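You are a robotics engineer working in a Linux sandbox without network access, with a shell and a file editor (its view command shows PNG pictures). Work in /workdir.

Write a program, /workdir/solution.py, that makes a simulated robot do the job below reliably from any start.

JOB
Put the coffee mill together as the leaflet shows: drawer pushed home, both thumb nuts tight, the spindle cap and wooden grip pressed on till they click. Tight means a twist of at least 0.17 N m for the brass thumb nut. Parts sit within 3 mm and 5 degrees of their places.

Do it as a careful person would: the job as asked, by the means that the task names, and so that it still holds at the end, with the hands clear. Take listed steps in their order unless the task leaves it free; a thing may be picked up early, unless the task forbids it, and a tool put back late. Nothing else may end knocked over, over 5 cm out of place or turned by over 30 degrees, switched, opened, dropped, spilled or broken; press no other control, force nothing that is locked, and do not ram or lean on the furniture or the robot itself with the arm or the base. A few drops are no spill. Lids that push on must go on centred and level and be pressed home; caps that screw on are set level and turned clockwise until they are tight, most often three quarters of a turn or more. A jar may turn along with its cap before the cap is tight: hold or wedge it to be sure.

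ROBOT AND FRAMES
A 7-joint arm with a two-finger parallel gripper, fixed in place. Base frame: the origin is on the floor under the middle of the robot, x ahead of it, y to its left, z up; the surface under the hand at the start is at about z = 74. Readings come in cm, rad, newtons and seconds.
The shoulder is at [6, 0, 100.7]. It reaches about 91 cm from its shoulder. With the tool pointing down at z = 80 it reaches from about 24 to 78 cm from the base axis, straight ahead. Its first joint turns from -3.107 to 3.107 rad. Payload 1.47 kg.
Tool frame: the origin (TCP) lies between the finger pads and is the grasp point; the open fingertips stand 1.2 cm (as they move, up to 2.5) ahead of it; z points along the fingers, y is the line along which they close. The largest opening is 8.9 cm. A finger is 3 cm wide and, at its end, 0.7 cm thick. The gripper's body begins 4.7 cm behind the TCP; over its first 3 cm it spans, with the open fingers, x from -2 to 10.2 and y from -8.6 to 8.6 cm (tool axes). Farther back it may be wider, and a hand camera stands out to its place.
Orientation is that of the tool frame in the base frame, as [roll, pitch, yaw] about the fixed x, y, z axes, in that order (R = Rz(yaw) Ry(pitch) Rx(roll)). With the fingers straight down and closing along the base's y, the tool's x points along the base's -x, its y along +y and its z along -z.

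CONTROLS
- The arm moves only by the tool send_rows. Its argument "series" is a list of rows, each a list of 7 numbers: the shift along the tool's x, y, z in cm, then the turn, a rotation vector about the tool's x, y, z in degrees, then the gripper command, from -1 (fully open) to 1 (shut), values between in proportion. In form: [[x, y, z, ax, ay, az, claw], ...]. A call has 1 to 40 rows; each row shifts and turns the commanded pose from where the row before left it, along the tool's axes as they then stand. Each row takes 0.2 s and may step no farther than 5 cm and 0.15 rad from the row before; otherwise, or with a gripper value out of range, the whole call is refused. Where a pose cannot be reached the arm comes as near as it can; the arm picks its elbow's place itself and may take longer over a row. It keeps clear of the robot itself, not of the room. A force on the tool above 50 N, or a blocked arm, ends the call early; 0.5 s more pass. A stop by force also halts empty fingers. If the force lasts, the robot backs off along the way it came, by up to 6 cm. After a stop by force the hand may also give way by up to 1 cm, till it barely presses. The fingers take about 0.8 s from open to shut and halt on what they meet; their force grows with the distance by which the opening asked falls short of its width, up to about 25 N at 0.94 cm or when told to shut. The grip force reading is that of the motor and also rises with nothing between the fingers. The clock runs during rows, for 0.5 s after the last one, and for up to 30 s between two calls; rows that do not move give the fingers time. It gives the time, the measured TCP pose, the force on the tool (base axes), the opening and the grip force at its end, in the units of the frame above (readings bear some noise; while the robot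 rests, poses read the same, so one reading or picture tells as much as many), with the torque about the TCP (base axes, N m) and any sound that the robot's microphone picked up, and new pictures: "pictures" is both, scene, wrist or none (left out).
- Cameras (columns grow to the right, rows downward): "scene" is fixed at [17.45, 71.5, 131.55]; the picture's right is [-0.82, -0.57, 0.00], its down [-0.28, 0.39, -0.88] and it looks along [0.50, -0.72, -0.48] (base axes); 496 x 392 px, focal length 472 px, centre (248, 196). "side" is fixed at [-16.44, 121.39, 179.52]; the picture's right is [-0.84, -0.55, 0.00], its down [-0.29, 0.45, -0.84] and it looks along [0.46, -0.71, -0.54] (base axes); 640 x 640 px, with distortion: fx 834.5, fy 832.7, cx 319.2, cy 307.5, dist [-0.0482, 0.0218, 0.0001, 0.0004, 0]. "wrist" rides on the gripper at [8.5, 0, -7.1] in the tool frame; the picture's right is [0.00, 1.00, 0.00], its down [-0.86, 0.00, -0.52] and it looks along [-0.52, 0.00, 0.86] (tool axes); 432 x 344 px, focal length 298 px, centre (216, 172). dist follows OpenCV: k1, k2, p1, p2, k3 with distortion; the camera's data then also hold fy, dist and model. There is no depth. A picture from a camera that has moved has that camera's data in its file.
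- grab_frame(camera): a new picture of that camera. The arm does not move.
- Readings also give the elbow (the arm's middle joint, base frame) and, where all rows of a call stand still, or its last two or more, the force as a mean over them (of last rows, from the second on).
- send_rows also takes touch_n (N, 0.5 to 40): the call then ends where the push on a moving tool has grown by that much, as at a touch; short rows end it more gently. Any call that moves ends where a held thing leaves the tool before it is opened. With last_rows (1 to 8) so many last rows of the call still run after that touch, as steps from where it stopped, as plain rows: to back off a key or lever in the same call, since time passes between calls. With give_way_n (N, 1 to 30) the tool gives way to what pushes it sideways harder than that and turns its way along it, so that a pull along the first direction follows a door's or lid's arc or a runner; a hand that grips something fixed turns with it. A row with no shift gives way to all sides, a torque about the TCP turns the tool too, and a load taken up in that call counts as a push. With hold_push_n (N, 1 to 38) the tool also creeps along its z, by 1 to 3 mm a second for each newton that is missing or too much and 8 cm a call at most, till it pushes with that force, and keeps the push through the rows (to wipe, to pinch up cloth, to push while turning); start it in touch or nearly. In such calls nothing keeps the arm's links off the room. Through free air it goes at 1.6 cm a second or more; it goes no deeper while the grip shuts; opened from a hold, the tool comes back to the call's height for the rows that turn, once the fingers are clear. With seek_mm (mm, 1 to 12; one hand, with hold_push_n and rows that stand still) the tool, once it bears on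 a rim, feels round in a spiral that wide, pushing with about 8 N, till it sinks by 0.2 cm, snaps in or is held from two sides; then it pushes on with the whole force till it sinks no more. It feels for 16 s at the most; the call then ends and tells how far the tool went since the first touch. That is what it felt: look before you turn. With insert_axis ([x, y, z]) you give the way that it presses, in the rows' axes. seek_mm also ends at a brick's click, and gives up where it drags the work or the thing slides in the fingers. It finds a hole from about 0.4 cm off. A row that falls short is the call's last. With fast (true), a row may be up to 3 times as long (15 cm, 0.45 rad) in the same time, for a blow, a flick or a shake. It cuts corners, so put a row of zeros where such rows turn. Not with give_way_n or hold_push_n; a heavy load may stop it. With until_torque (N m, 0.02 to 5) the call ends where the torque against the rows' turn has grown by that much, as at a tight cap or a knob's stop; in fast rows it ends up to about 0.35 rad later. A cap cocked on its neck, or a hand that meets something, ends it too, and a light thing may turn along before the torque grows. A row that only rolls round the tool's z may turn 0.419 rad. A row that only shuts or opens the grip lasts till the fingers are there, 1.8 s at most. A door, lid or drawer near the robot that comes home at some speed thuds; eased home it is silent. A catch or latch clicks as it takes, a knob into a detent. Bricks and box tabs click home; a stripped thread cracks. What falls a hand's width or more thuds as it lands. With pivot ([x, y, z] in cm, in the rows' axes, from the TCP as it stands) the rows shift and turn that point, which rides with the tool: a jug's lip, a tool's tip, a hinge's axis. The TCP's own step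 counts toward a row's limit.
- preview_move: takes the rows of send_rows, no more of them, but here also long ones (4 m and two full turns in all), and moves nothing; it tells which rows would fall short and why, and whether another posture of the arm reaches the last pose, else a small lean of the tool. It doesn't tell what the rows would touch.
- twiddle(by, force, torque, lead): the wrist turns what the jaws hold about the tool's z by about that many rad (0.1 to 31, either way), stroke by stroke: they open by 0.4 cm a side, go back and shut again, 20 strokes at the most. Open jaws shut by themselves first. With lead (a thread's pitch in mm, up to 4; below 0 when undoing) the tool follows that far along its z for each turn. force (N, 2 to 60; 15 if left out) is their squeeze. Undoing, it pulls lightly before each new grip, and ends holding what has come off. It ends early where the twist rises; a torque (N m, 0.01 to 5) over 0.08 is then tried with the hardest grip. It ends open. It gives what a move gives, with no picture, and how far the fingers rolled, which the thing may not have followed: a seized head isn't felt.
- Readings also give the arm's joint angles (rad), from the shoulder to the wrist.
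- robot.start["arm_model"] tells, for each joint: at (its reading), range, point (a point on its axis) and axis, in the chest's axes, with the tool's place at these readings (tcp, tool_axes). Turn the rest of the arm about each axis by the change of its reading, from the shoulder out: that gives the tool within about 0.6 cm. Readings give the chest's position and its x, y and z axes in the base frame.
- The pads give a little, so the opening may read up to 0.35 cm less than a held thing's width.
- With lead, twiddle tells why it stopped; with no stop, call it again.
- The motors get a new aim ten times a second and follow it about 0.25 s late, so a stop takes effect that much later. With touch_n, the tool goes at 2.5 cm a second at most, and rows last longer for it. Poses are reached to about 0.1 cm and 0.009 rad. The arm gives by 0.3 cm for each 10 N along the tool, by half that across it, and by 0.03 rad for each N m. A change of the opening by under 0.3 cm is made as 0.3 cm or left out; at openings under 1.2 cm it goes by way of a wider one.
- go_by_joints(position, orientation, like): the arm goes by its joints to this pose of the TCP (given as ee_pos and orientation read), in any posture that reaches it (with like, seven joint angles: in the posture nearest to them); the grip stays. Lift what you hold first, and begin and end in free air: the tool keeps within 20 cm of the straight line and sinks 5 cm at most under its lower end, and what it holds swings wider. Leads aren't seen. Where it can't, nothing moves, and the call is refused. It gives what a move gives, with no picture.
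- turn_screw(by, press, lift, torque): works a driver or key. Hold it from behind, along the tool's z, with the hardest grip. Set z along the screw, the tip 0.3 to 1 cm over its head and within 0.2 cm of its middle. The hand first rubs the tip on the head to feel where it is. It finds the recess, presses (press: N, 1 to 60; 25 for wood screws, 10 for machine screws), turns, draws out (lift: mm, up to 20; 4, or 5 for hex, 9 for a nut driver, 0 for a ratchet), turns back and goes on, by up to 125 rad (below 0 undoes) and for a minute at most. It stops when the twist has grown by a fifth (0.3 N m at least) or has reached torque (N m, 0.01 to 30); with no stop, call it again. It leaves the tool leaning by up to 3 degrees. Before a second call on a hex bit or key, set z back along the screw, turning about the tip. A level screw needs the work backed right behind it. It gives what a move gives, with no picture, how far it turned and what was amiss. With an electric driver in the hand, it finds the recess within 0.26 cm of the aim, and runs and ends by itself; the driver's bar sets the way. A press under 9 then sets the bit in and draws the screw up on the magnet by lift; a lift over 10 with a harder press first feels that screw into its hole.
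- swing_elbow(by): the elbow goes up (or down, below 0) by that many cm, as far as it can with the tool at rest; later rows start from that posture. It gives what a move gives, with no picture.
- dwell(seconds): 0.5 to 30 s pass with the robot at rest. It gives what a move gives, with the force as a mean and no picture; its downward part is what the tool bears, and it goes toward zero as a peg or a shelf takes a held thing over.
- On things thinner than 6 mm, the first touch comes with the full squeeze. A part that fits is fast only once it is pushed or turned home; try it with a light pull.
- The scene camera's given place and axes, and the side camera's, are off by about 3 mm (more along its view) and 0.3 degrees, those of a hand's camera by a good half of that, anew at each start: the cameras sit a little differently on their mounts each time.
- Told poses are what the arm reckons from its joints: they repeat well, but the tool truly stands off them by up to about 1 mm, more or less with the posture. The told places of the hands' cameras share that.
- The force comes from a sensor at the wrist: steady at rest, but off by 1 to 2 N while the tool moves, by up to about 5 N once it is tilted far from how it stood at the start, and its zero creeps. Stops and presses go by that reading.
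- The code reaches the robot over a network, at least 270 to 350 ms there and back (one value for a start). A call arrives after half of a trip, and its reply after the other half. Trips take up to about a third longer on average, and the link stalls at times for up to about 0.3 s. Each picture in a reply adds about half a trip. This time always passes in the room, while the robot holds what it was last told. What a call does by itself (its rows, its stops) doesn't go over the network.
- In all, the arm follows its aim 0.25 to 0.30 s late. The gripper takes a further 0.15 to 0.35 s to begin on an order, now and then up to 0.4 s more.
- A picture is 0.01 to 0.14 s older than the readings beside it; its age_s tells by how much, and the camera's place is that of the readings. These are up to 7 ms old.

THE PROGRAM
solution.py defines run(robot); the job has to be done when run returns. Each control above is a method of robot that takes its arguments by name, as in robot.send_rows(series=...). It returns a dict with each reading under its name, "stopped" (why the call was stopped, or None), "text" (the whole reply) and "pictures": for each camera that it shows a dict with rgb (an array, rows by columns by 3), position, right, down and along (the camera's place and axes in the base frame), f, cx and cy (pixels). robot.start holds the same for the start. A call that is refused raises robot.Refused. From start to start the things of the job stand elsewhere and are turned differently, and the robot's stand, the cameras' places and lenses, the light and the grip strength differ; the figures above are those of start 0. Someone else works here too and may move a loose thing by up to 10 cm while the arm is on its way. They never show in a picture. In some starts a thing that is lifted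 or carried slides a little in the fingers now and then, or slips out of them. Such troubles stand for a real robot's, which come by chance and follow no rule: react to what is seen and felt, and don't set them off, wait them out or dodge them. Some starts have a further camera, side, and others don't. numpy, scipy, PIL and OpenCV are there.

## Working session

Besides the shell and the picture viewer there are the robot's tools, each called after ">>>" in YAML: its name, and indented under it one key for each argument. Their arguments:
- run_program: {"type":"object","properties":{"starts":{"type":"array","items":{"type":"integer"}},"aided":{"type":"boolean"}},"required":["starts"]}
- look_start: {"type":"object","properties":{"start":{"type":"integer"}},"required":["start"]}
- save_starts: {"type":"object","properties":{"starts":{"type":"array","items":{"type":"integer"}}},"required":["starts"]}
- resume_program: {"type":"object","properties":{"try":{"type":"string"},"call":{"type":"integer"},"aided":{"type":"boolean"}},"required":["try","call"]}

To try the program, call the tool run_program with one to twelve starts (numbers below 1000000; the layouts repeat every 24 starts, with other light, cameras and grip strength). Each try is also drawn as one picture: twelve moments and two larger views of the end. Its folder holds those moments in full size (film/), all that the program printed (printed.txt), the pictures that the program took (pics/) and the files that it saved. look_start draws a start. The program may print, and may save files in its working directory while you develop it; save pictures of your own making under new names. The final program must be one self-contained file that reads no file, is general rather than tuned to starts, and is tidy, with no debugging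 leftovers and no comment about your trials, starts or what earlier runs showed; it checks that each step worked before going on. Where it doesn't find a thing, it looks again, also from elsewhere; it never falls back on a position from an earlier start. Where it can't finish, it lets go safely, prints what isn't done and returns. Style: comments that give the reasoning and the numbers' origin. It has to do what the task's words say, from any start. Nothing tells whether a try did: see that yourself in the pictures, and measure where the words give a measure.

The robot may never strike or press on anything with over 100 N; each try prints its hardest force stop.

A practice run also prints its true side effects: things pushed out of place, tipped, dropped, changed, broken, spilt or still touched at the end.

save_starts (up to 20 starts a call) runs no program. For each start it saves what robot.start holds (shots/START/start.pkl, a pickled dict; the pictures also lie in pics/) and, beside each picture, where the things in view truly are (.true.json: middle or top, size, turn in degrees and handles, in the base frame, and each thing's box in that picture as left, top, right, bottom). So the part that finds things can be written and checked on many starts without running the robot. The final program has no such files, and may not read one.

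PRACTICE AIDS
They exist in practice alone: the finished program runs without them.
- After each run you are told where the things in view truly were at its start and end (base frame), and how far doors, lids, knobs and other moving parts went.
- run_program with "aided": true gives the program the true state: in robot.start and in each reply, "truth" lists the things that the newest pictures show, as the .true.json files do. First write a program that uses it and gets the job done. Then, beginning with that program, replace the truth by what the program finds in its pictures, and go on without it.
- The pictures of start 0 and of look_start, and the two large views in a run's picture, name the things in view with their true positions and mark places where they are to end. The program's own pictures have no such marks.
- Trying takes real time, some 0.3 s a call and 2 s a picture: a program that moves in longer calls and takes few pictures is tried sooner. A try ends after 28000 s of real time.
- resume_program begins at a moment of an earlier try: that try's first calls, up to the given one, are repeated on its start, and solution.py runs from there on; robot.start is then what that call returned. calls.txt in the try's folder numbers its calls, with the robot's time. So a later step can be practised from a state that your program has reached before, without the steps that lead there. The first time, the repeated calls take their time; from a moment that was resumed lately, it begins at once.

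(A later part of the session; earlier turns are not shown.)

```bash
cd /workdir; cat src/j_job.py
```

```text
# ---------------------------------------------------------------- the job

# Where to try when a part misses an opening: the openings catch it from about 0.15 cm off.
PECKS = np.array([(0, 0, 0)] * 2 + [radius * turn(Z, angle)[:3, 0] for radius, angles in (
    (0.16, (0, 180, 60, 240, 120, 300)), (0.32, (0, 180, 45, 225, 135, 315, 90, 270))) for angle in angles])
# How far mounted parts can stray, as `doubt` of a fit: the spindle leans on its foot, and the crank turns with it.
PLAY = {"spindle": (0.06, 0.06, 0.001, 3, 3, 0.001), "crank": (0.1, 0.1, 0.1, 1, 1.5, 5)}
SLIDING = (0.15, 0.15, 0.001, 0.001, 0.001, 0.001)
SAG = shift(z=0.09) @ turn(Y, 4)    # the crank hangs in the play of its hexagon


class Job(Handler):
    """The steps of the leaflet."""

    def mounted(self, name):
        return next(part for part in self.parts if part.name == name and part.seat is not None)

    def frame(self, guide):
        """The mill's frame as it would be if a mounted part sat exactly in its seat."""
        return self.mill.pose if guide == "mill" else self.mounted(guide).pose @ inverse(self.mounted(guide).seat)

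    def refit_guide(self, guide, views):
        """Fit the mill, and the part on it that the next one has to fit, if enough of them shows."""
        others = self.things() + [self.held] * bool(self.held)
        if not self.refit_mill(views) and evidence(self.mill, views, others)[1] > 600 * len(views):
            raise Trouble("the mill is not where it was")
        if guide == "mill":
            return
        part = self.mounted(guide)
        seat, starts = self.mill.pose @ part.seat, [part.pose]
        end = {"spindle": SPINDLE_END, "crank": CRANK_END}.get(guide, part.shape)
        others.remove(part)
        if sum(len(view.outline(Thing(end, part.pose), others)) for view in views) < 40:
            return
        if guide == "spindle":          # till the bush is on, its end can be 1.5 cm to any side
            x, y, _ = (inverse(seat) @ best_shift(end, seat, views, lattice(1.7, 0.08))[1])[:3, 3] / 12
            starts.append(seat @ nudge(np.array([0, 0, 0, -y, x, 0])))
        if guide == "crank":
            starts.append(max((best_shift(CRANK, seat @ turn(Z, yaw) @ SAG, views, lattice(0.15, 0.15))
                               for yaw in np.arange(-90, 90, 1.5)), key=first)[1])
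        guesses = [Thing(part.shape, start) for start in starts]
        scores = [fit(guess, views, others, PLAY.get(guide, SLIDING), self.mill.pose, (4, 2.5, 2, 1.5), pivot=np.zeros(3))
                  for guess in guesses]
        if max(scores) > 0.33:          # one picture has to speak clearly for a jump
            part.pose = guesses[np.argmax(scores - 0.1 / len(views) ** 2 * np.arange(len(scores)))].pose
        LOG("guide", guide, np.round(scores, 2), (inverse(self.mill.pose) @ part.pose @ inverse(part.seat) @ shift(z=19))[:3, 3], np.degrees(rotation_vector(inverse(self.mill.pose) @ self.frame(guide))))  #D

    def sight_crank(self):
        """Look where the crank points.  Gives its angle from the leaflet's direction."""
        self.refit_guide("crank", self.look_at(self.mounted("crank"), 3))
        return heading((inverse(self.mill.pose) @ self.frame("crank"))[:3, 0])

    def work(self, poses, force=3.0):
        """Move the held part through poses while it is pressed lightly down."""
        self.move(*poses, step=0.1, degrees=2, hold_push_n=force, insert_axis=(-self.arm.aim[2, :3]).tolist())

    def circle(self, radius, twist):
        """Free a part that hangs on an edge: twice round a small circle, with one twist to and fro."""
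        start, axis = self.arm.aim, self.held.pose[:3, 3]
        self.work([raised(turn(Z, twist * np.sin(np.radians(angle / 2)), axis) @ start, radius * turn(Z, angle)[:3, 0])
                   for angle in range(0, 720, 45)] + [start], 4 if twist else 3)

    def snug(self, seat):
        """A lid has only 0.2 cm of play between the bridge and the hopper's rim.  So it is
        laid on the rim, slid up to the bridge, and worked along that till it drops in."""
        self.push(raised(self.arm.aim, -0.55 * seat[:3, 1]))
        LOG("snug", (inverse(seat) @ self.held.pose)[:3, 3], self.arm.force)  #D
        start = self.arm.aim
        self.work([raised(start, side * seat[:3, 0]) for side in (0.2, -0.2, 0.1, -0.1, 0)])
        LOG("snug", (inverse(seat) @ self.held.pose)[:3, 3], self.arm.force)  #D
        self.push(raised(self.arm.aim, -0.6 * Z))

    def caught(self, way):
        """Whether the held part is on a pin, which stops it both along a way and against it."""
        start = self.arm.aim
        for side in (1, -1):
            free = self.push(raised(start, 0.55 * side * way))
            LOG("caught?", not free, (self.arm.pose[:3, 3] - start[:3, 3]) @ way, self.arm.force)  #D
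            self.move(start, step=0.2)
            if free:
                return False
        return True

    def lower(self, step, goal):
        """Bring the held part down through its gates to a goal in the mill's frame.  Part and gate
        are fitted in the same picture, so the errors of the camera and of the arm drop out."""
        arm, part = self.arm, self.held
        middle = carry(goal, part.shape.middle)[2]
        floor = step.seat[2, 3] + middle - carry(step.seat, part.shape.middle)[2]

        def tool_at(gate, height, peck=PECKS[0]):
            frame, aside = self.frame(gate.guide), gate.aside * step.seat[:3, 1] + (height - floor) * Z
            if gate.guide == "spindle":     # the part follows its lean, but stays level
                frame = raised(self.mill.pose, carry(frame, height * Z) - carry(self.mill.pose, height * Z))
            return shift(*peck) @ frame @ shift(*aside) @ goal @ inverse(self.hold)

        def foot(gate):
            frame = self.mill.pose if gate.guide == "spindle" else self.frame(gate.guide)
            return carry(inverse(frame), part.middle)[2] - middle + floor

        def sight(gate, known_height=False):
            view = self.look()
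            self.gauge(view, np.cross(view.tool[:3, 1], Z) if known_height else Z,
                       threaded=gate != step.gates[0] and step.gates[0].guide == "spindle")
            self.refit_guide(gate.guide, [view])
            SHOW("sight_" + part.name, [view], [part, self.mill] + [p for p in self.parts if p.seat is not None and p.name == gate.guide], self.things() + [part], True)  #D
            room = self.planner().crowding(tool_at(gate, floor + 0.4)[None, None], self.grasp.width)[0]
            if np.isinf(room) or not self.gauged:
                raise Trouble(f"the {part.name} has slid too far in the fingers")

        def depth(gate):
            """How far the part is through a gate.  The crank's end gives by 0.4 cm under a push."""
            return gate.height - 0.4 * (gate.guide == "crank") - foot(gate)

        def through(gate, peck, circling):
            """Try a spot.  A nut's thread may catch at once, so there the stud is felt for sideways."""
            deep = max(foot(gate) + depth(gate) - 0.75, floor - 0.3)
            if self.push(tool_at(gate, gate.height + 0.4, peck), 0.4):
                self.push(tool_at(gate, deep, peck))
            if circling and depth(gate) < 0.42:
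                self.circle(0.11, step.twist * (gate.guide == "bridge"))
                self.push(tool_at(gate, deep, peck))
            LOG("gate", gate.height, int(circling), round(foot(gate), 2), arm.force, (inverse(self.frame(gate.guide) @ step.seat) @ part.pose)[:2, 3])  #D
            if part.name == "nut":
                return depth(gate) > -0.1 and self.caught(self.mill.pose[:3, 0])
            return depth(gate) > 0.42

        def sink(gate, below, peck):
            """Go on down to a height.  One that seemed through but soon sticks may only have slid in the fingers."""
            end = below - 0.35 * (below == floor and not step.drop)     # to be sure of touching the seat
            if below < foot(gate) - 0.6:
                self.push(tool_at(gate, below + 0.4, peck), 0.3)
            if foot(gate) > end + 0.15:
                self.push(tool_at(gate, end, peck))
            if part.name == "lid":          # on the rim it is 0.3 cm short, on the bridge 0.9
                LOG("lid", round(foot(gate), 2), arm.force)  #D
                if on_rim := foot(gate) < floor + 0.62:
                    self.snug(self.mill.pose @ step.seat)
                return on_rim
            for radius in (0.12, 0.22):
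                LOG("stall?", round(foot(gate), 2), round(below, 2), arm.force)  #D
                if foot(gate) > below + 0.17:
                    self.circle(radius, step.twist * (below == floor))
                    self.push(tool_at(gate, end))
            return foot(gate) < below + 0.3 or depth(gate) > 0.6 or part.name == "nut"

        self.travel(tool_at(step.gates[0], step.gates[0].height + 2.2))
        for gate, below in zip(step.gates, [gate.height + 0.6 for gate in step.gates[1:]] + [floor]):
            for number, peck in enumerate(PECKS):
                error = foot(gate) - gate.height
                rested = number % 7 == 1 and abs(error) < 0.35 and gate.guide != "crank"
                if rested:          # resting on the gate tells how deep the part sits in the fingers
                    self.hold = inverse(arm.pose) @ raised(part.pose, -error * Z)
                if number:
                    back = 2.2 if number % 7 == 1 and gate == step.gates[0] else 0.6
                    self.move(raised(arm.aim, (back + max(0, -error)) * Z), step=0.4)
                if not number or number % 7 == 1:
                    sight(gate, rested)
                if through(gate, peck, number > 0) and sink(gate, below, peck):
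                    break
            else:
                raise Trouble(f"the {part.name} does not go into its place")
        LOG("lowered", round(foot(gate), 2), round(floor, 2), arm.force)  #D

    def slide_in(self, step):
        """Set the drawer's far end on the mill's foot, which leads into the opening, and slide it in."""
        def tool_at(out, up, nose, aside=0.0):
            return (self.mill.pose @ step.seat @ shift(aside, -out, up)
                    @ turn(X, -nose, DRAWER.bounds[1]) @ inverse(self.hold))

        self.travel(tool_at(12.1, 2.5, 2))
        self.gauge(self.look())
        self.push(tool_at(12.1, 0.6, 2), 0.4)
        for up, aside in itertools.product((-0.08, 0.12), (0, 0.2, -0.2, 0.4, -0.4)):
            self.move(tool_at(11.9, up, 2, aside), step=0.2)
            entered = self.push(tool_at(10.3, up, 1.5, aside), 0.12, 5)
            LOG("drawer", up, aside, entered, carry(inverse(self.mill.pose), self.held.pose[:3, 3]), self.arm.force)  #D
            if not entered:
                continue
            for lift in (0, 0.25, -0.2):        # it may rub on the floor or the roof
                self.move(raised(self.arm.aim, lift * Z), step=0.2)
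                if self.push(tool_at(DRAWER_OUT, 0.05 + lift, 0.3, aside / 2), 0.3, 6):
                    return
                LOG("drawer", carry(inverse(self.mill.pose), self.held.pose[:3, 3]), self.arm.force)  #D
            if length(self.held.pose[:3, 3] - carry(self.mill.pose, step.seat[:3, 3])) < 6.5:   # the roof keeps it from tipping
                return
        self.move(tool_at(12.1, 0.1, 2), tool_at(12.1, 3, 2), step=0.5)
        raise Trouble("the drawer does not go into its opening")

    def push_drawer(self, part, step):
        """Ease the drawer home with the edge of the shut fingers on its knob."""
        def tool_at(out):
            return (self.mill.pose @ step.seat @ shift(0, -4.7 - out, 1.75 + finger_reach(0)) @ hand_down(90))

        out = length(part.pose[:3, 3] - (self.mill.pose @ step.seat)[:3, 3])
        self.arm.grip(0)
        self.travel(backed(tool_at(out + 1), HOVER))
        if self.push(tool_at(out + 1), 0.5):
            self.push(tool_at(0.8), 0.3, 8)
            self.push(tool_at(-0.5), 0.08, 8)   # the mill itself slides at about 14 N
            LOG("pushed", (inverse(tool_at(0)) @ self.arm.pose)[:3, 3], self.arm.force)  #D
        self.move(self.arm.aim @ shift(-1))
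        self.move(backed(self.arm.aim, HOVER + 2))

    def tighten(self, part, step):
        """Run the nut down its stud in strokes of the wrist, till two of them in a row end at the torque.
        The thread advances about 0.1 cm a turn, so it takes some eight strokes."""
        arm, stud = self.arm, carry(self.mill.pose, step.seat[:3, 3])
        bearing = heading(stud - arm.shoulder) + 150

        def tool_at(tips):
            return shift(*stud[:2], tips + finger_reach(2.4)) @ hand_down(bearing)

        def spin(angle, **options):
            return arm.glide(*(arm.aim @ turn(Z, share * angle / 3) for share in (1, 2, 3)), degrees=20, **options)

        tips = max(part.pose[2, 3] + 0.1, stud[2] + 0.35)   # they stay clear of the bridge
        arm.grip(3.6)
        self.travel(backed(tool_at(tips), HOVER))
        self.refit_guide("mill", [self.look()])
        stud, stops = carry(self.mill.pose, step.seat[:3, 3]), 0
        if not self.push(tool_at(tips), 0.3):
            self.move(backed(arm.aim, HOVER))
            raise Trouble("the fingers met something on their way to the nut")
        for stroke in range(16):
            arm.grip(0)
            # Weak fingers slip on the nut at about 0.2 N m, so after a while less is asked.
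            torque, zero = TIGHT + (0.035 if stroke < 10 else 0.012), arm.twist
            spin(300, until_torque=torque, **({"hold_push_n": 3} if not stroke else {}))
            stops = stops + 1 if "torque grew" in arm.stopped or abs(arm.twist - zero) > torque else 0
            LOG("stroke", stroke, stops, arm.opening, arm.pose[:3, 3] - stud, arm.force, round(arm.twist - zero, 3))  #D
            if stops == 2:
                break
            arm.grip(3.5)
            spin(wrap(heading(arm.aim[:3, 0]) - bearing + 150) - 150)
            tips = max(tips - 0.09, stud[2] + 0.35)
            arm.glide(tool_at(tips))
        self.release(3.6)
        if stops < 2:
            raise Trouble("the nut has not come tight")

    def press(self, part, step):
        """Press on the part's top with the shut fingertips, harder and harder till it clicks."""
        arm, top = self.arm, carry(part.pose, part.shape.bounds[1, 2] * Z)
        tool = shift(*top + finger_reach(0) * Z) @ hand_down(heading(top - arm.shoulder))
        if arm.clicked:
            return
        arm.grip(0)
        self.travel(backed(tool, 3))
        self.push(backed(tool, 0.5), 0.4)
        self.push(backed(tool, -0.8))
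        for force in (8, 14, 20, 26, 32, 38):
            arm.send([[0, 0, 0, 0, 0, 0, 1]] * 12, hold_push_n=force)
            LOG("press", force, arm.pose[:3, 3] - tool[:3, 3], arm.force, arm.clicked)  #D
            if arm.clicked:
                break
        else:                   # a push fit may need 45 N; plain rows stop by themselves at 50
            arm.send([[0, 0, 0.1, 0, 0, 0, 1]] * 8)
        arm.aim = arm.pose
        self.move(backed(tool, 0.5), step=0.3)
        self.move(backed(tool, 4))
        if not arm.clicked:
            raise Trouble(f"the {part.name} has not clicked")

    def examine(self, part, step):
        """Look at a part on the mill, from more sides if in doubt.  Gives how far short of
        its seat it is; one that is out of line counts as loose, and one not seen as lost."""
        guide, views = step.gates[-1].guide if step.gates else "mill", []
        # The smaller the part, the less a fit tells of its lean; on the spindle it leans along.
        slant = max(10 * (guide in PLAY or part.name in PLAY), 2.5 + 14 / part.shape.size)
        for count in (2, 4):
            views = self.look_at(part, count, views=views)
            self.refit_guide("spindle" if guide == "burr" else guide, views)    # the bridge will hide the spindle
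            seat, others = self.frame(guide) @ step.seat, self.things(part)
            way, found = seat[:3, 2] if step.gates else -seat[:3, 1], []
            for start in (part.pose, best_shift(part.shape, seat, views, np.arange(-0.2, 9, 0.1)[:, None] * way)[1]):
                guess = Thing(part.shape, start)
                found.append((fit(guess, views, others, (0.4, 0.4, 0.4, 5, 5, 5 if part.spins else 0.001), start), guess.pose))
            worth, pose = max(found, key=first)
            error = carry(pose, part.shape.middle * Z) - carry(seat, part.shape.middle * Z)
            short, aside = error @ way, length(np.cross(error, way))
            askew = max(angle_between(pose[:3, k], seat[:3, k]) for k in ((0, 2) if part.name == "lid" else (2,)))
            LOG("examine", part.name, [round(f[0], 2) for f in found], "short %.2f aside %.2f askew %.1f" % (short, aside, askew))  #D
            SHOW("examine_" + part.name, views, [Thing(part.shape, pose)], others)  #D
            if worth > 0.47 and aside < (1 if part.name in ("spindle", "drawer") else 0.38) and askew < slant:
                # All but the two with play rest flat, whatever the fit's noise says.
                part.pose = pose if part.name in PLAY else raised(seat, carry(pose, part.shape.middle) - carry(seat, part.shape.middle))
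                if count > 2 or not step.slack < short < 0.45:
                    return short
        if worth < FAIR:
            part.lose()
            raise Trouble(f"the {part.name} is not to be seen in its place")
        part.pose, part.seat = pose, None
        raise Trouble(f"the {part.name} is not in line with its place")

    def mount(self, part, step):
        """Take a loose part and put it on the mill.  If no grasp does for both, it is first moved to a handier spot."""
        if step.name == "grip":
            self.sight_crank()
        views, frame = self.find(part), self.frame("crank" if step.name == "grip" else "mill")
        seat, lift = frame @ step.seat, LIFT * Z
        error = part.middle - carry(seat, part.shape.middle)
        if length(error) < 0.15 and angle_between(part.alike(part.pose)[:, :3, 2], Z).min() < 10:
            part.seat, part.pose = step.seat, seat      # it has slid into its seat by itself
            return
        if step.gates:
            if length(error[:2]) < 1.5:                 # it hangs above its seat
                lift = max(LIFT, TABLE + step.gates[0].height + 1 - carry(part.pose, part.shape.skin)[:, 2].min()) * Z
            entry = (step.gates[0].height - step.seat[2, 3] + 2.2) * Z
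            goals = part.alike(raised(seat, (step.proud + step.drop) * Z))
        else:
            entry, goals = (DRAWER_OUT - 12) * seat[:3, 1], (seat @ shift(0, -DRAWER_OUT))[None]
        planner = Planner(self.arm, [Thing(SPINDLE, self.mill.pose @ thing.seat) if thing.shape is SPINDLE and thing.seat is not None
                                     else thing for thing in self.things(part)])    # a leaning spindle gives way
        plan = planner.carrying(part, lift, goals, 0, entry)
        LOG("plan", part.name, round(planner.cost, 1), plan and (round(plan[0].cost, 1), round(angle_between((plan[1] @ plan[0].tool)[:3, 2], -Z)), round(angle_between((plan[2] @ plan[0].tool)[:3, 2], -Z))))  #D
        if plan is None:
            return self.set_aside(part, views, lift=lift)
        self.arm.clicked = False
        self.take(part, *plan[:2], views, lift)
        try:
            self.lower(step, inverse(frame) @ plan[2]) if step.gates else self.slide_in(step)
        except Trouble:
            if self.held and step.gates and length(part.middle[:2] - seat[:2, 3]) < 6:     # straight up and off again
                lowest = carry(part.pose, part.shape.skin)[:, 2].min()
                self.push(raised(self.arm.aim, max(0, TABLE + step.gates[0].height + 1.5 - lowest) * Z), 0.4, 12)
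            raise
        self.release()
        # From here on its pose is kept close to the seat's, whichever way round it went on.
        part.seat, part.pose = step.seat, raised(seat, part.middle - carry(seat, part.shape.middle))

    def do(self, step):
        """Carry out a step, and look that it has worked."""
        finish = {"drawer": self.push_drawer, "nut": self.tighten, "cap": self.press, "grip": self.press}.get(step.name)
        seat = carry(self.mill.pose, step.seat[:3, 3])
        started = step.gates[0].height - step.seat[2, 3] + 0.1 if step.gates else 7
        part = min((part for part in self.parts if part.name == step.name and part.seat is None),
                   key=lambda part: 999 if part.pose is None else length(part.middle - seat))
        for attempt in range(12):
            try:
                if part.seat is None:
                    self.mount(part, step)
                if part.seat is None:
                    continue
                short, fast = self.examine(part, step), False
                if finish and short < started:
                    finish(part, step)
                    short, fast = self.examine(part, step), bool(step.proud)
                if short < max(step.slack, 0.27 * (attempt > 2)):   # the task allows 0.3 cm
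                    return
                part.seat = part.seat if fast or step.name == "drawer" else None
                raise Trouble(f"the {part.name} is {short:.1f} cm short of its seat")
            except Trouble as trouble:
                self.recover(trouble)
        raise Trouble(f"the {part.name} did not get into its place")

    def aim_crank(self):
        """Pressing the cap and the grip may have turned the crank.  Lead it back with the fingers loosely round the grip."""
        def tool_at(angle):
            return self.mill.pose @ turn(Z, angle) @ shift(THROW, 0, 19.3 + finger_reach(3.1)) @ hand_down()

        for _ in range(3):
            angle = self.sight_crank()
            grip = self.mounted("grip")
            grip.pose = self.frame("crank") @ grip.seat
            if abs(angle) < 2.5:
                return
            self.arm.grip(4.8)
            self.travel(backed(tool_at(angle), HOVER))
            if self.push(tool_at(angle), 0.4):
                self.arm.grip(3.1)      # the gap to either side is worth a degree
                self.move(*map(tool_at, np.linspace(angle, -np.sign(angle), 6)), step=0.3, touch_n=10)
                grip.pose = self.mill.pose @ SAG @ grip.seat
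            self.release(4.8)
        raise Trouble("the crank does not point as in the leaflet")

    def right_spindle(self):
        """The presses leave the spindle leaning toward the crank in the play of its bearings.  Take it by the
        cap, first across the crank and then along it, rock it over, and leave it on the mill's axis."""
        for yaw in (0, 90):
            self.arm.grip(3.6)
            self.travel(backed(self.mill.pose @ shift(z=18.5 + finger_reach(1.8)) @ hand_down(yaw), HOVER))
            self.refit_guide("mill", [self.look()])
            tool = self.mill.pose @ shift(z=18.5 + finger_reach(1.8)) @ hand_down(yaw)
            if self.push(tool, 0.3):
                self.arm.grip(0)
                LOG("right", yaw, self.arm.opening, self.arm.force)  #D
                if yaw:
                    self.move(raised(tool, -0.55 * self.mill.pose[:3, 0]), step=0.05, touch_n=5)
                    LOG("rocked", (inverse(self.mill.pose) @ self.arm.pose)[:3, 3], self.arm.force)  #D
                    self.move(tool, step=0.1)
            self.release(3.6)
        LOG("END angle", self.sight_crank(), self.arm.clicked); END(self)  #D

    def withdraw(self):
        """Leave the hand empty and well above the mill."""
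        try:
            if self.held:
                self.let_go()
            self.travel(shift(self.arm.shoulder[0] + 36, 0, 110) @ hand_down())
            self.arm.grip(WIDEST)
        except Trouble as trouble:
            print("The hand stays where it is:", trouble)


def run(robot):
    job, steps = Job(robot), list(STEPS)
    try:
        job.take_stock()
        job.bring_mill()
        while steps:
            CHECKPOINT(job, steps)  #D
            job.do(steps[0])
            steps.pop(0)
        job.aim_crank()
        LOG("BEFORE"); END(job)  #D
        job.right_spindle()
        print("The mill is put together.")
    except Trouble as trouble:
        print(f"Stopped: {trouble}.  Not done:", ", ".join(step.name for step in steps) or "the crank's direction")
    job.withdraw()
```

```bash
cd /workdir; cat src/a_base.py src/b_arm.py src/f_plan.py
```

```text
"""Put the coffee mill together as its leaflet shows.

Every thing of the job has a small solid model.  The wrist camera's sharp edges
are fitted to these models, which tells where a part lies, how it sits in the
fingers and whether it has gone home; the same models keep the hand clear of
the other things.  Lengths are in cm, angles in degrees, joint angles in rad,
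and a pose is a 4 x 4 matrix in the robot's base frame.
"""
import itertools
from collections import namedtuple
from functools import cached_property, lru_cache

import cv2
import numpy as np
from scipy import ndimage
from scipy.spatial import cKDTree
from scipy.spatial.transform import Rotation

cv2.setNumThreads(1)

TABLE = 74.0                    # the table's top, from the task
X, Y, Z = np.eye(3)


# ---------------------------------------------------------------- poses

def shift(x=0.0, y=0.0, z=0.0):
    pose = np.eye(4)
    pose[:3, 3] = x, y, z
    return pose


def turn(axis, degrees, about=(0, 0, 0)):
    """A turn round an axis that runs through the point `about`."""
    pose = np.eye(4)
    pose[:3, :3] = cv2.Rodrigues(unit(axis) * np.radians(degrees))[0]
    pose[:3, 3] = about - pose[:3, :3] @ about
    return pose


def nudge(step, about=(0, 0, 0)):
    """Six numbers as a pose: a shift, and a rotation vector (rad) at `about`."""
    pose = np.eye(4)
    pose[:3, :3] = cv2.Rodrigues(np.array(step[3:6], float))[0]
    pose[:3, 3] = step[:3] + about - pose[:3, :3] @ about
    return pose


def inverse(pose):
    return np.linalg.inv(pose)


def carry(pose, points):
    """Points in a pose's frame, given in the frame that the pose stands in."""
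    return np.asarray(points, float) @ pose[:3, :3].T + pose[:3, 3]


def length(vectors):
    return np.linalg.norm(vectors, axis=-1)


def unit(vectors):
    vectors = np.asarray(vectors, float)
    return vectors / np.maximum(length(vectors), 1e-12)[..., None]


def rotation_vector(matrices):
    return Rotation.from_matrix(matrices[..., :3, :3]).as_rotvec()


def angle_between(a, b):
    return np.degrees(np.arccos(np.clip(np.sum(unit(a) * unit(b), -1), -1, 1)))


def heading(vector):
    return float(np.degrees(np.arctan2(vector[1], vector[0])))


def wrap(degrees, period=360.0):
    return (degrees + period / 2) % period - period / 2


def hand_down(yaw=0.0, pitch=0.0):
    """Fingers down, the camera on the side that `yaw` points to; a pitch
    swings the fingertips toward that side."""
    return turn(Z, yaw) @ turn(Y, -pitch) @ np.diag([1.0, -1, -1, 1])


class Trouble(Exception):
    """A step did not go as planned; the message says what was seen or felt."""


# ---------------------------------------------------------------- the arm

WIDEST = 8.89                   # the fingers' largest opening


def finger_reach(opening):
    """How far the fingertips stand ahead of the TCP.  They swing on links, so
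    this changes with the opening; measured by touching the table."""
    return float(np.interp(opening, [0, 1.1, 2.2, 3.6, 5.3, 7.07, WIDEST],
                           [2.47, 2.54, 2.57, 2.45, 2.25, 1.87, 1.25]))


class Arm:
    """The robot's controls in terms of poses, and the arm's kinematics."""

    def __init__(self, robot):
        self.robot = robot
        model = {key: np.array(value, float)
                 for key, value in robot.start["arm_model"].items()}
        chest = shift(*robot.start["chest position"])
        chest[:3, :3] = np.transpose(robot.start["chest axes"])
        self.zero, self.limits = model["at"], model["range"]
        self.pivots = carry(chest, model["point"])
        self.axes = unit(model["axis"] @ chest[:3, :3].T)
        tool = shift(*model["tcp"])
        tool[:3, :3] = Rotation.from_matrix(model["tool_axes"].T).as_matrix()
        self.tool = chest @ tool
        self.shoulder = self.pivots[1]
        self.claw, self.clicked = -1.0, False
        self.read(robot.start)
        self.aim = self.pose

    def read(self, reply):
        self.pose = shift(*reply["ee_pos"])
        self.pose[:3, :3] = Rotation.from_euler("xyz", reply["orientation"]).as_matrix()
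        self.joints = np.array(reply["joint angles"], float)
        self.opening = reply["opening"]
        self.force = np.array(reply["contact_force"], float)  #D
        self.twist = reply["moment"][2]
        self.stopped = reply["stopped"] or ""
        self.text = reply["text"]
        for line in self.text.splitlines():
            if line.startswith("heard") and ("snap" in line or "pop" in line):
                self.clicked = line.rfind("snap") > line.rfind("pop")   # a push fit pops as it comes off

    def call(self, control, **arguments):
        try:
            self.read(getattr(self.robot, control)(**arguments))
        except self.robot.Refused as refusal:
            raise Trouble(f"{control} was refused: {refusal}") from None

    def forward(self, joints):
        """Tool poses, and each joint's pivot and axis, for rows of joint angles."""
        joints = np.atleast_2d(joints)
        link = np.tile(np.eye(4), (len(joints), 1, 1))
        pivots, axes = [], []
        for pivot, axis, angle in zip(self.pivots, self.axes, (joints - self.zero).T):
            pivots.append(link[:, :3, :3] @ pivot + link[:, :3, 3])
            axes.append(link[:, :3, :3] @ axis)
            step = np.tile(np.eye(4), (len(joints), 1, 1))
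            step[:, :3, :3] = Rotation.from_rotvec(np.outer(angle, axis)).as_matrix()
            step[:, :3, 3] = pivot - step[:, :3, :3] @ pivot
            link = link @ step
        return link @ self.tool, np.stack(pivots, 1), np.stack(axes, 1)

    def solve(self, poses):
        """Joint angles for tool poses, and which of them can be reached.  The
        third joint stays at zero, which keeps the elbow up, away from the table."""
        poses = np.reshape(poses, (-1, 4, 4))
        wrist = poses[:, :3, 3] - 22 * poses[:, :3, 2] - self.shoulder
        joints = np.tile([0, 0.2, 0, 1.3, 0, 1.1, 0], (len(poses), 1))
        joints[:, 0] = np.arctan2(wrist[:, 1], wrist[:, 0])
        rest = np.swapaxes(self.forward(joints)[0], 1, 2)[:, :3, :3] @ poses[:, :3, :3]
        joints[:, 6] = np.arctan2(rest[:, 1, 0] - rest[:, 0, 1], rest[:, 0, 0] + rest[:, 1, 1])
        todo = np.arange(len(poses))
        for _ in range(40):     # damped least squares; 30 cm weigh as much as 1 rad
            now, pivots, axes = self.forward(joints[todo])
            miss = np.c_[(poses[todo, :3, 3] - now[:, :3, 3]) / 30, rotation_vector(
                poses[todo, :3, :3] @ np.swapaxes(now[:, :3, :3], 1, 2))]
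            slope = np.concatenate([np.cross(axes, now[:, None, :3, 3] - pivots) / 30, axes], 2)
            slope[:, 2] = 0
            step = (slope @ np.linalg.solve(np.swapaxes(slope, 1, 2) @ slope + 1e-3 * np.eye(6),
                                            miss[..., None]))[..., 0]
            joints[todo] += step / np.maximum(1, np.abs(step).max(1) / 0.4)[:, None]
            todo = todo[length(miss) > 5e-4]
            if not len(todo):
                break
        joints[:, 6] = wrap(joints[:, 6], 2 * np.pi)
        reached = ((joints > self.limits[:, 0] + 0.06) & (joints < self.limits[:, 1] - 0.06)).all(1)
        reached &= (joints[:, 3] > 0.62) & (joints[:, 3] < 2.9)     # the elbow is straight at 0.4
        reached &= np.abs(joints[:, 4]) < 1.9                       # the wrist is not flipped over
        reached[todo] = False
        return joints, reached

    def jump(self, goal, halvings=3):
        """Go through free air, straight in the joints.  Tool and load have to keep near a
        straight line, so a swing of over 0.8 rad is split, and so is one that is refused."""
        count = int(np.abs(goal - self.joints)[:6].max() / 0.8) + 1
        for joints in np.linspace(self.joints, goal, count + 1)[1:]:
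            pose = self.forward(joints)[0][0]
            try:
                self.call("go_by_joints", position=pose[:3, 3].tolist(), like=joints.tolist(),
                          orientation=Rotation.from_matrix(pose[:3, :3]).as_euler("xyz").tolist())
            except Trouble:
                if not halvings:
                    raise
                if self.jump((self.joints + joints) / 2, halvings - 1):
                    self.jump(joints, halvings - 1)
            self.aim = self.pose
            self.asked = pose  #D
            if self.stopped:
                return False
        return True

    def rows(self, start, goal, step, degrees):
        """Rows for a straight move, in even steps no longer than those given."""
        way = goal[:3, 3] - start[:3, 3]
        spin = rotation_vector(start[:3, :3].T @ goal[:3, :3])
        count = int(max(1, np.ceil(length(way) / step), np.ceil(np.degrees(length(spin)) / degrees)))
        frames = start[:3, :3] @ Rotation.from_rotvec(np.outer(range(count), spin / count)).as_matrix()
        return [[*(way / count @ frame), *np.degrees(spin / count), self.claw] for frame in frames]

    def send(self, rows, **options):
        self.call("send_rows", series=np.array(rows, float).tolist(), **options)

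    def glide(self, *goals, step=3.0, degrees=7.0, **options):
        """Move straight through poses, with one step length for all or one for each.  Rows add up
        from the commanded pose, not the measured one, so that is tracked in `aim`.  True if not stopped."""
        start = self.aim
        rows = [row for leg in zip((start,) + goals, goals, np.broadcast_to(step, len(goals)))
                for row in self.rows(*leg, degrees)]
        for first in range(0, len(rows), 40):
            self.send(rows[first:first + 40], **options)
            if self.stopped or "out of reach" in self.text:
                self.aim = self.pose
                return False
        LOG("   glide", len(rows), "miss", self.pose[:3, 3] - goals[-1][:3, 3], np.degrees(rotation_vector(inverse(goals[-1]) @ self.pose)), *(["after jump", start[:3, 3] - self.asked[:3, 3]] if getattr(self, "asked", None) is not None else [])); self.asked = None  #D
        self.aim = self.pose if "hold_push_n" in options else goals[-1]
        return True

    def grip(self, opening):
        """Bring the fingers to an opening; 0 is the full squeeze."""
        self.claw = float(np.clip(1 - 2 * opening / WIDEST, -1, 1))
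        self.send([[0, 0, 0, 0, 0, 0, self.claw]])


# ---------------------------------------------------------------- keeping clear

WALL = 98.0                     # the wall behind the table, less a centimetre


@lru_cache(maxsize=64)
def hand_balls(opening):
    """Balls (x, y, z, radius) that fill the hand, in the tool's frame; the sizes are
    the task's, and for the links and the camera's bracket those seen in pictures."""
    tip, half, balls = finger_reach(opening), opening / 2, []
    for side in (1, -1):
        balls += [(x, side * (half + y), tip - 0.1, 0.1) for x in (-1.4, 0, 1.4) for y in (0.1, 0.6)]
        balls += [(x, side * (half + r), tip - back, r) for back, r in ((0.35, 0.35), (1, 0.38), (1.7, 0.42), (2.5, 0.48), (3.3, 0.55))
                  for x in np.linspace(r - 1.5, 1.5 - r, 4)]
        balls += [(x, side * (half + out), tip - back, r) for back, out, r in ((4.6, 1.15, 1.15), (6.1, 1.9, 1.3), (7.7, 2.9, 1.4))
                  for x in (-0.4, 0.4)]
    balls += [(x, y, -5.6, 1.0) for x in (-1.4, 0, 1.4) for y in np.linspace(-4.2, 4.2, 7)]
    balls += [(0, y, -8.3, 2.9) for y in (-2.4, 0, 2.4)] + [(0, 0, z, 4.2) for z in (-13, -18, -23)]
    balls += [(-4.7, y, -10.2, 2.0) for y in (-1.2, 1.2)] + [(9, 0, -7, 2.1), (6.8, 0, -8.8, 1.6), (4.5, 0, -10.5, 1.6)]
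    return np.array(balls)


def posed(poses, balls):
    """Balls carried by each of many poses."""
    centres = balls[:, :3] @ np.swapaxes(poses[..., :3, :3], -1, -2) + poses[..., None, :3, 3]
    return np.concatenate([centres, np.broadcast_to(balls[:, 3:], (*centres.shape[:-1], 1))], -1)


def dots(points):
    return np.c_[points, np.zeros(len(points))]


def forearm_balls(pivots):
    """Balls round the forearm and the wrist, for rows of the joints' pivots."""
    shares = np.linspace(0.2, 1, 5)[:, None]
    centres = pivots[:, None, 3] * (1 - shares) + pivots[:, None, 5] * shares
    return np.concatenate([centres, np.full((*centres.shape[:-1], 1), 6.5)], -1)


def clearance(balls, things, room=True, limit=3.0):
    """The smallest gap, up to a limit, between each row of balls and the things, the table and the wall."""
    flat = balls.reshape(-1, 4)
    centres, radii = flat[:, :3], flat[:, 3]
    gaps = np.full(len(flat), limit)
    if room:
        gaps = np.minimum(gaps, np.minimum(centres[:, 2] - TABLE, WALL - centres[:, 0]) - radii)
    low, high = (centres - radii[:, None]).min(0) - limit, (centres + radii[:, None]).max(0) + limit
    for thing in things:
        middle, half = thing.middle, np.abs(thing.pose[:3, :3]) @ (thing.shape.bounds[1] - thing.shape.middle)
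        if (middle - half > high).any() or (middle + half < low).any():
            continue
        near = np.nonzero(centres[:, 2] - radii < middle[2] + half[2] + limit)[0]
        near = near[(np.abs(centres[near, :2] - middle[:2]) - half[:2]).max(1) < radii[near] + limit]
        for solid in thing.shape.solids if len(near) else ():
            own = carry(solid.back @ inverse(thing.pose), centres[near])
            close = np.maximum(solid.bounds[0] - own, own - solid.bounds[1]).max(1) < radii[near] + gaps[near]
            if close.any():
                gaps[near[close]] = np.minimum(gaps[near[close]], solid.distance(own[close]) - radii[near[close]])
    return gaps.reshape(balls.shape[:-1]).min(-1)


def raised(poses, vector):
    return shift(*vector) @ poses


def backed(poses, distance):
    return poses @ shift(z=-distance)


# ---------------------------------------------------------------- grasps

class Pinch:
    """A line on a part that can lie between the pads, which then close along `across` to `width`."""

    def __init__(self, width, foot, top, across=Y, cost=0.0):
        self.width, self.across, self.cost = width, unit(across), cost
        self.foot, self.top = (end * Z if np.isscalar(end) else np.array(end, float) for end in (foot, top))


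class Grasp:
    """The tool's pose in a part's frame, and the fingers' opening on it and beside it."""

    def __init__(self, tool, width, opening, cost=0.0):
        self.tool, self.width, self.opening, self.cost = tool, width, opening, cost


HOVER = 6.0                     # the fingers come in and go out straight over this distance


def ways_in(tools):
    return np.stack([backed(tools, way) for way in (0, 0.8, 2, 3.6, HOVER)], -3)


@lru_cache(maxsize=None)
def grasps_on(shape, pinches):
    """The ways to lay the pads on a shape's pinches: from all round, more or less deep,
    in the pads' middle or off it.  The more of the line they cover, the surer they hold."""
    grasps, alone = [], [Thing(shape, np.eye(4))]
    for pinch in pinches:
        span, along = length(pinch.top - pinch.foot), unit(pinch.top - pinch.foot)
        line, reach = np.linspace(pinch.foot, pinch.top, 21), finger_reach(pinch.width)
        frame = shift(*line[10])
        frame[:3, :3] = np.transpose([np.cross(along, pinch.across), pinch.across, -along])
        depths = np.r_[span / 2 - 0.1, np.arange(min(0.35, span / 2) - span / 2, span / 2 + 1.3, 0.2 + span / 10)]
        ways = np.array(list(itertools.product(depths, (0, -0.85, 0.85))) + [(0.3, -1.18), (0.3, 1.18)])
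        tools = np.array([frame @ turn(Y, pitch) for pitch in range(-180, 180, 15)])[:, None] @ np.array(
            [shift(aside, 0, depth - reach) for depth, aside in ways])
        x, _, z, _ = np.moveaxis(posed(inverse(tools), dots(line)), -1, 0)
        inside = np.minimum(1.45 - np.abs(x), np.minimum(reach - z, z - reach + 3.8))
        covered, deepest = span * np.mean(inside > 0.02, -1), inside.max(-1)
        costs = (pinch.cost + 3 * (1 - np.minimum(covered / min(span, 2.6), 1))
                 + 2 * np.maximum(0, 1 - deepest) + np.interp(np.abs(ways[:, 1]), (0, 0.85, 1.18), (0, 0.4, 4)))
        # Seen end-on, a part hides the pin that it has to find, and its own lean doesn't show.
        slant = angle_between(tools[..., :3, :3] @ (-8.5, 0, 7.1 + reach), Z)
        costs += 4 * np.maximum(0, 1 - np.minimum(slant, 180 - slant) / 35)
        holds = (covered > min(0.45, 0.6 * span)) & (deepest > 0.28)
        for room, cramped in ((1.5, 0), (0.8, 1.5)):
            gaps = clearance(posed(ways_in(tools[holds]), hand_balls(pinch.width + room)), alone, False, 0.3).min(1)
            grasps += [Grasp(tool, pinch.width, pinch.width + room, cost + cramped)
                       for tool, cost, gap in zip(tools[holds], costs[holds], gaps) if gap > 0.22]
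    return grasps


class Planner:
    """Chooses how the hand takes and sets down a part, and its way between poses, among known things."""

    def __init__(self, arm, things):
        self.arm, self.things = arm, things

    def awkwardness(self, tools):
        """A cost for hand poses: leaning is bad, and so is a wrist turned far from its middle.  The arm's
        kinematics keep the point 25 cm behind the TCP between 21 and 72 cm from the shoulder."""
        lean = angle_between(tools[..., :3, 2], -Z)
        outward = (tools[..., :3, 3] - self.arm.shoulder) * [1, 1, 0]
        level = (tools[..., :3, 0] + tools[..., :3, 2] * tools[..., 2:3, 0]) * [1, 1, 0]
        stretch = length(tools[..., :3, 3] - 25 * tools[..., :3, 2] - self.arm.shoulder)
        return np.where((lean < 95) & (stretch > 21) & (stretch < 72),
                        (lean / 22) ** 2 + (angle_between(level, outward) / 130) ** 2, np.inf)

    def crowding(self, poses, opening):
        """A cost for the smallest gap round the hand along each row of poses."""
        gaps = clearance(posed(poses, hand_balls(opening)), self.things, limit=1.5).min(1)
        return np.where(gaps > 0.06, 0.35 / np.maximum(gaps, 0.06) - 0.35 / 1.5, np.inf)

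    def stretching(self, poses):
        """A cost for the arm's posture along each row of poses."""
        joints, reached = self.arm.solve(poses)
        reached &= clearance(forearm_balls(self.arm.forward(joints)[1]), self.things, limit=1.1) > 1
        joints = joints.reshape(len(poses), -1, 7)
        # Straight rows would flip the wrist where its middle joint passes through zero.
        smooth = (np.ptp(joints, axis=1).max(1) < 1.0) & (np.abs(joints[..., 5]).min(1) > 0.22)
        cost = np.maximum(0, 0.9 - joints[..., 3].min(1)) + np.maximum(0, np.abs(joints[..., 6]).max(1) - 2.7)
        return np.where(reached.reshape(len(poses), -1).all(1) & smooth, 6 * cost, np.inf)

    def cheapest(self, grasp, tools, costs, way, most=np.inf):
        """Of some places where the fingers could take or leave a part, the best: its cost and its number.
        The open hand comes or goes along its axis, and the closed one along `way`."""
        numbers = np.nonzero(costs < most)[0]
        if len(numbers):
            numbers = numbers[np.argsort(rough := costs[numbers] + self.crowding(tools[numbers, None], grasp.opening))]
            numbers = numbers[:min(6, np.sum(rough < most))]
        if not len(numbers):
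            return np.inf, None
        coming = ways_in(tools[numbers])
        going = np.stack([raised(tools[numbers], share * way) for share in (0, 0.15, 0.4, 0.7, 1)], 1)
        costs = costs[numbers] + np.maximum(self.crowding(coming, grasp.opening), self.crowding(going, grasp.width))
        left = costs < most
        if left.any():
            costs[left] += self.stretching(np.stack([coming[left, 0], coming[left, -1], going[left, -1]], 1))
        return costs.min(), numbers[costs.argmin()]

    def carrying(self, part, lift, goals, extra, entry, best=24.0):
        """The cheapest grasp that takes a part and brings it to one of the goals: the grasp, the part's
        pose as the grasp takes it, and the goal.  None if all cost more than leaning by 60 degrees."""
        starts, grasps = part.alike(part.pose), grasps_on(part.shape, part.pinches)

        def leaning(poses, grasp):
            tools = poses @ grasp.tool
            corner = tools[:, 2, 3] + finger_reach(grasp.width) * tools[:, 2, 2] - 1.5 * np.abs(tools[:, 2, 0])
            return np.where(corner > TABLE + 0.05, self.awkwardness(tools), np.inf)

        takes = np.array([leaning(starts, grasp) for grasp in grasps])
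        grasps, takes = list(itertools.compress(grasps, able := takes.min(1) < best)), takes[able]
        puts = np.reshape([1.5 * leaning(goals, grasp) + extra for grasp in grasps], (-1, len(goals)))
        bounds = [grasp.cost for grasp in grasps] + takes.min(1) + puts.min(1)
        choice = None
        for number in np.argsort(bounds):
            grasp, most = grasps[number], best - 0.15 - 0.02 * best     # a small gain isn't worth the search
            if bounds[number] >= most:
                break
            put, goal = self.cheapest(grasp, goals @ grasp.tool, puts[number], entry, most - grasp.cost - takes[number].min())
            take, start = self.cheapest(grasp, starts @ grasp.tool, takes[number], lift, most - grasp.cost - put)
            if grasp.cost + take + put < best:
                best, choice = grasp.cost + take + put, (grasp, starts[start], goals[goal])
        self.cost = best  #D
        return choice

    def gaps_along(self, joints, balls):
        tools, pivots, _ = self.arm.forward(joints)
        return tools, np.minimum(clearance(posed(tools, balls), self.things), clearance(forearm_balls(pivots), self.things))

    def route(self, goal, balls):
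        """Joint angles to go through to a pose, straight in the joints from one to the next:
        directly, or over poses above the start and the end.  None if there is no such way."""
        heights = (3, 7, 12, 18, 25)
        ends = []
        for pose, joints in ((self.arm.pose, self.arm.joints), (goal, self.arm.solve(goal)[0][0])):
            inward = unit((self.arm.shoulder - pose[:3, 3]) * [1, 1, 0])
            solved, reached = self.arm.solve([raised(pose, height * (Z + pull * inward)) for height in heights for pull in (0, 0.5, 1.2)])
            ends.append([(0, joints)] + [(height + 2, options[able.argmax()]) for height, options, able
                                         in zip(heights, solved.reshape(-1, 3, 7), reached.reshape(-1, 3)) if able.any()])
        rims, rim_gaps = self.gaps_along([end[0][1] for end in ends], balls)

        @lru_cache(maxsize=None)
        def along(*pair):
            a, b = (ends[side][number][1] for side, number in pair)
            return self.gaps_along(np.linspace(a, b, 2 + int(np.abs(b - a) @ (45, 45, 20, 35, 15, 20, 7))), balls)

        def free(care, *pair):
            # The arm cuts corners, so a way keeps 2 cm clear, except right above an end that is itself tighter.
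            tools, gaps = along(*pair)
            need = np.min([min(gap, 0.7 * care * gap) - 0.05 + 0.3 * care * length(tools[:, :2, 3] - rim[:2, 3])
                           for rim, gap in zip(rims, rim_gaps)], 0)
            return (gaps > np.minimum(need, 2.0 * care)).all()

        def ladder(care, side, top):
            """Straight in the joints is bowed in the room, so a way up may have to call at lower poses."""
            for rung in range(top):
                if free(care, (side, rung), (side, top)) and (below := ladder(care, side, rung)):
                    return below + [ends[side][top][1]]
            return [] if top else [ends[side][0][1]]

        pairs = sorted(itertools.product(*(range(len(end)) for end in ends)),
                       key=lambda pair: ends[0][pair[0]][0] + ends[1][pair[1]][0])
        for care, (i, j) in itertools.product((1, 0.3), pairs):
            if (up := ladder(care, 0, i)) and (down := ladder(care, 1, j)) and free(care, (0, i), (1, j)):
                return up[1:] + down[::-1]
        return None
```

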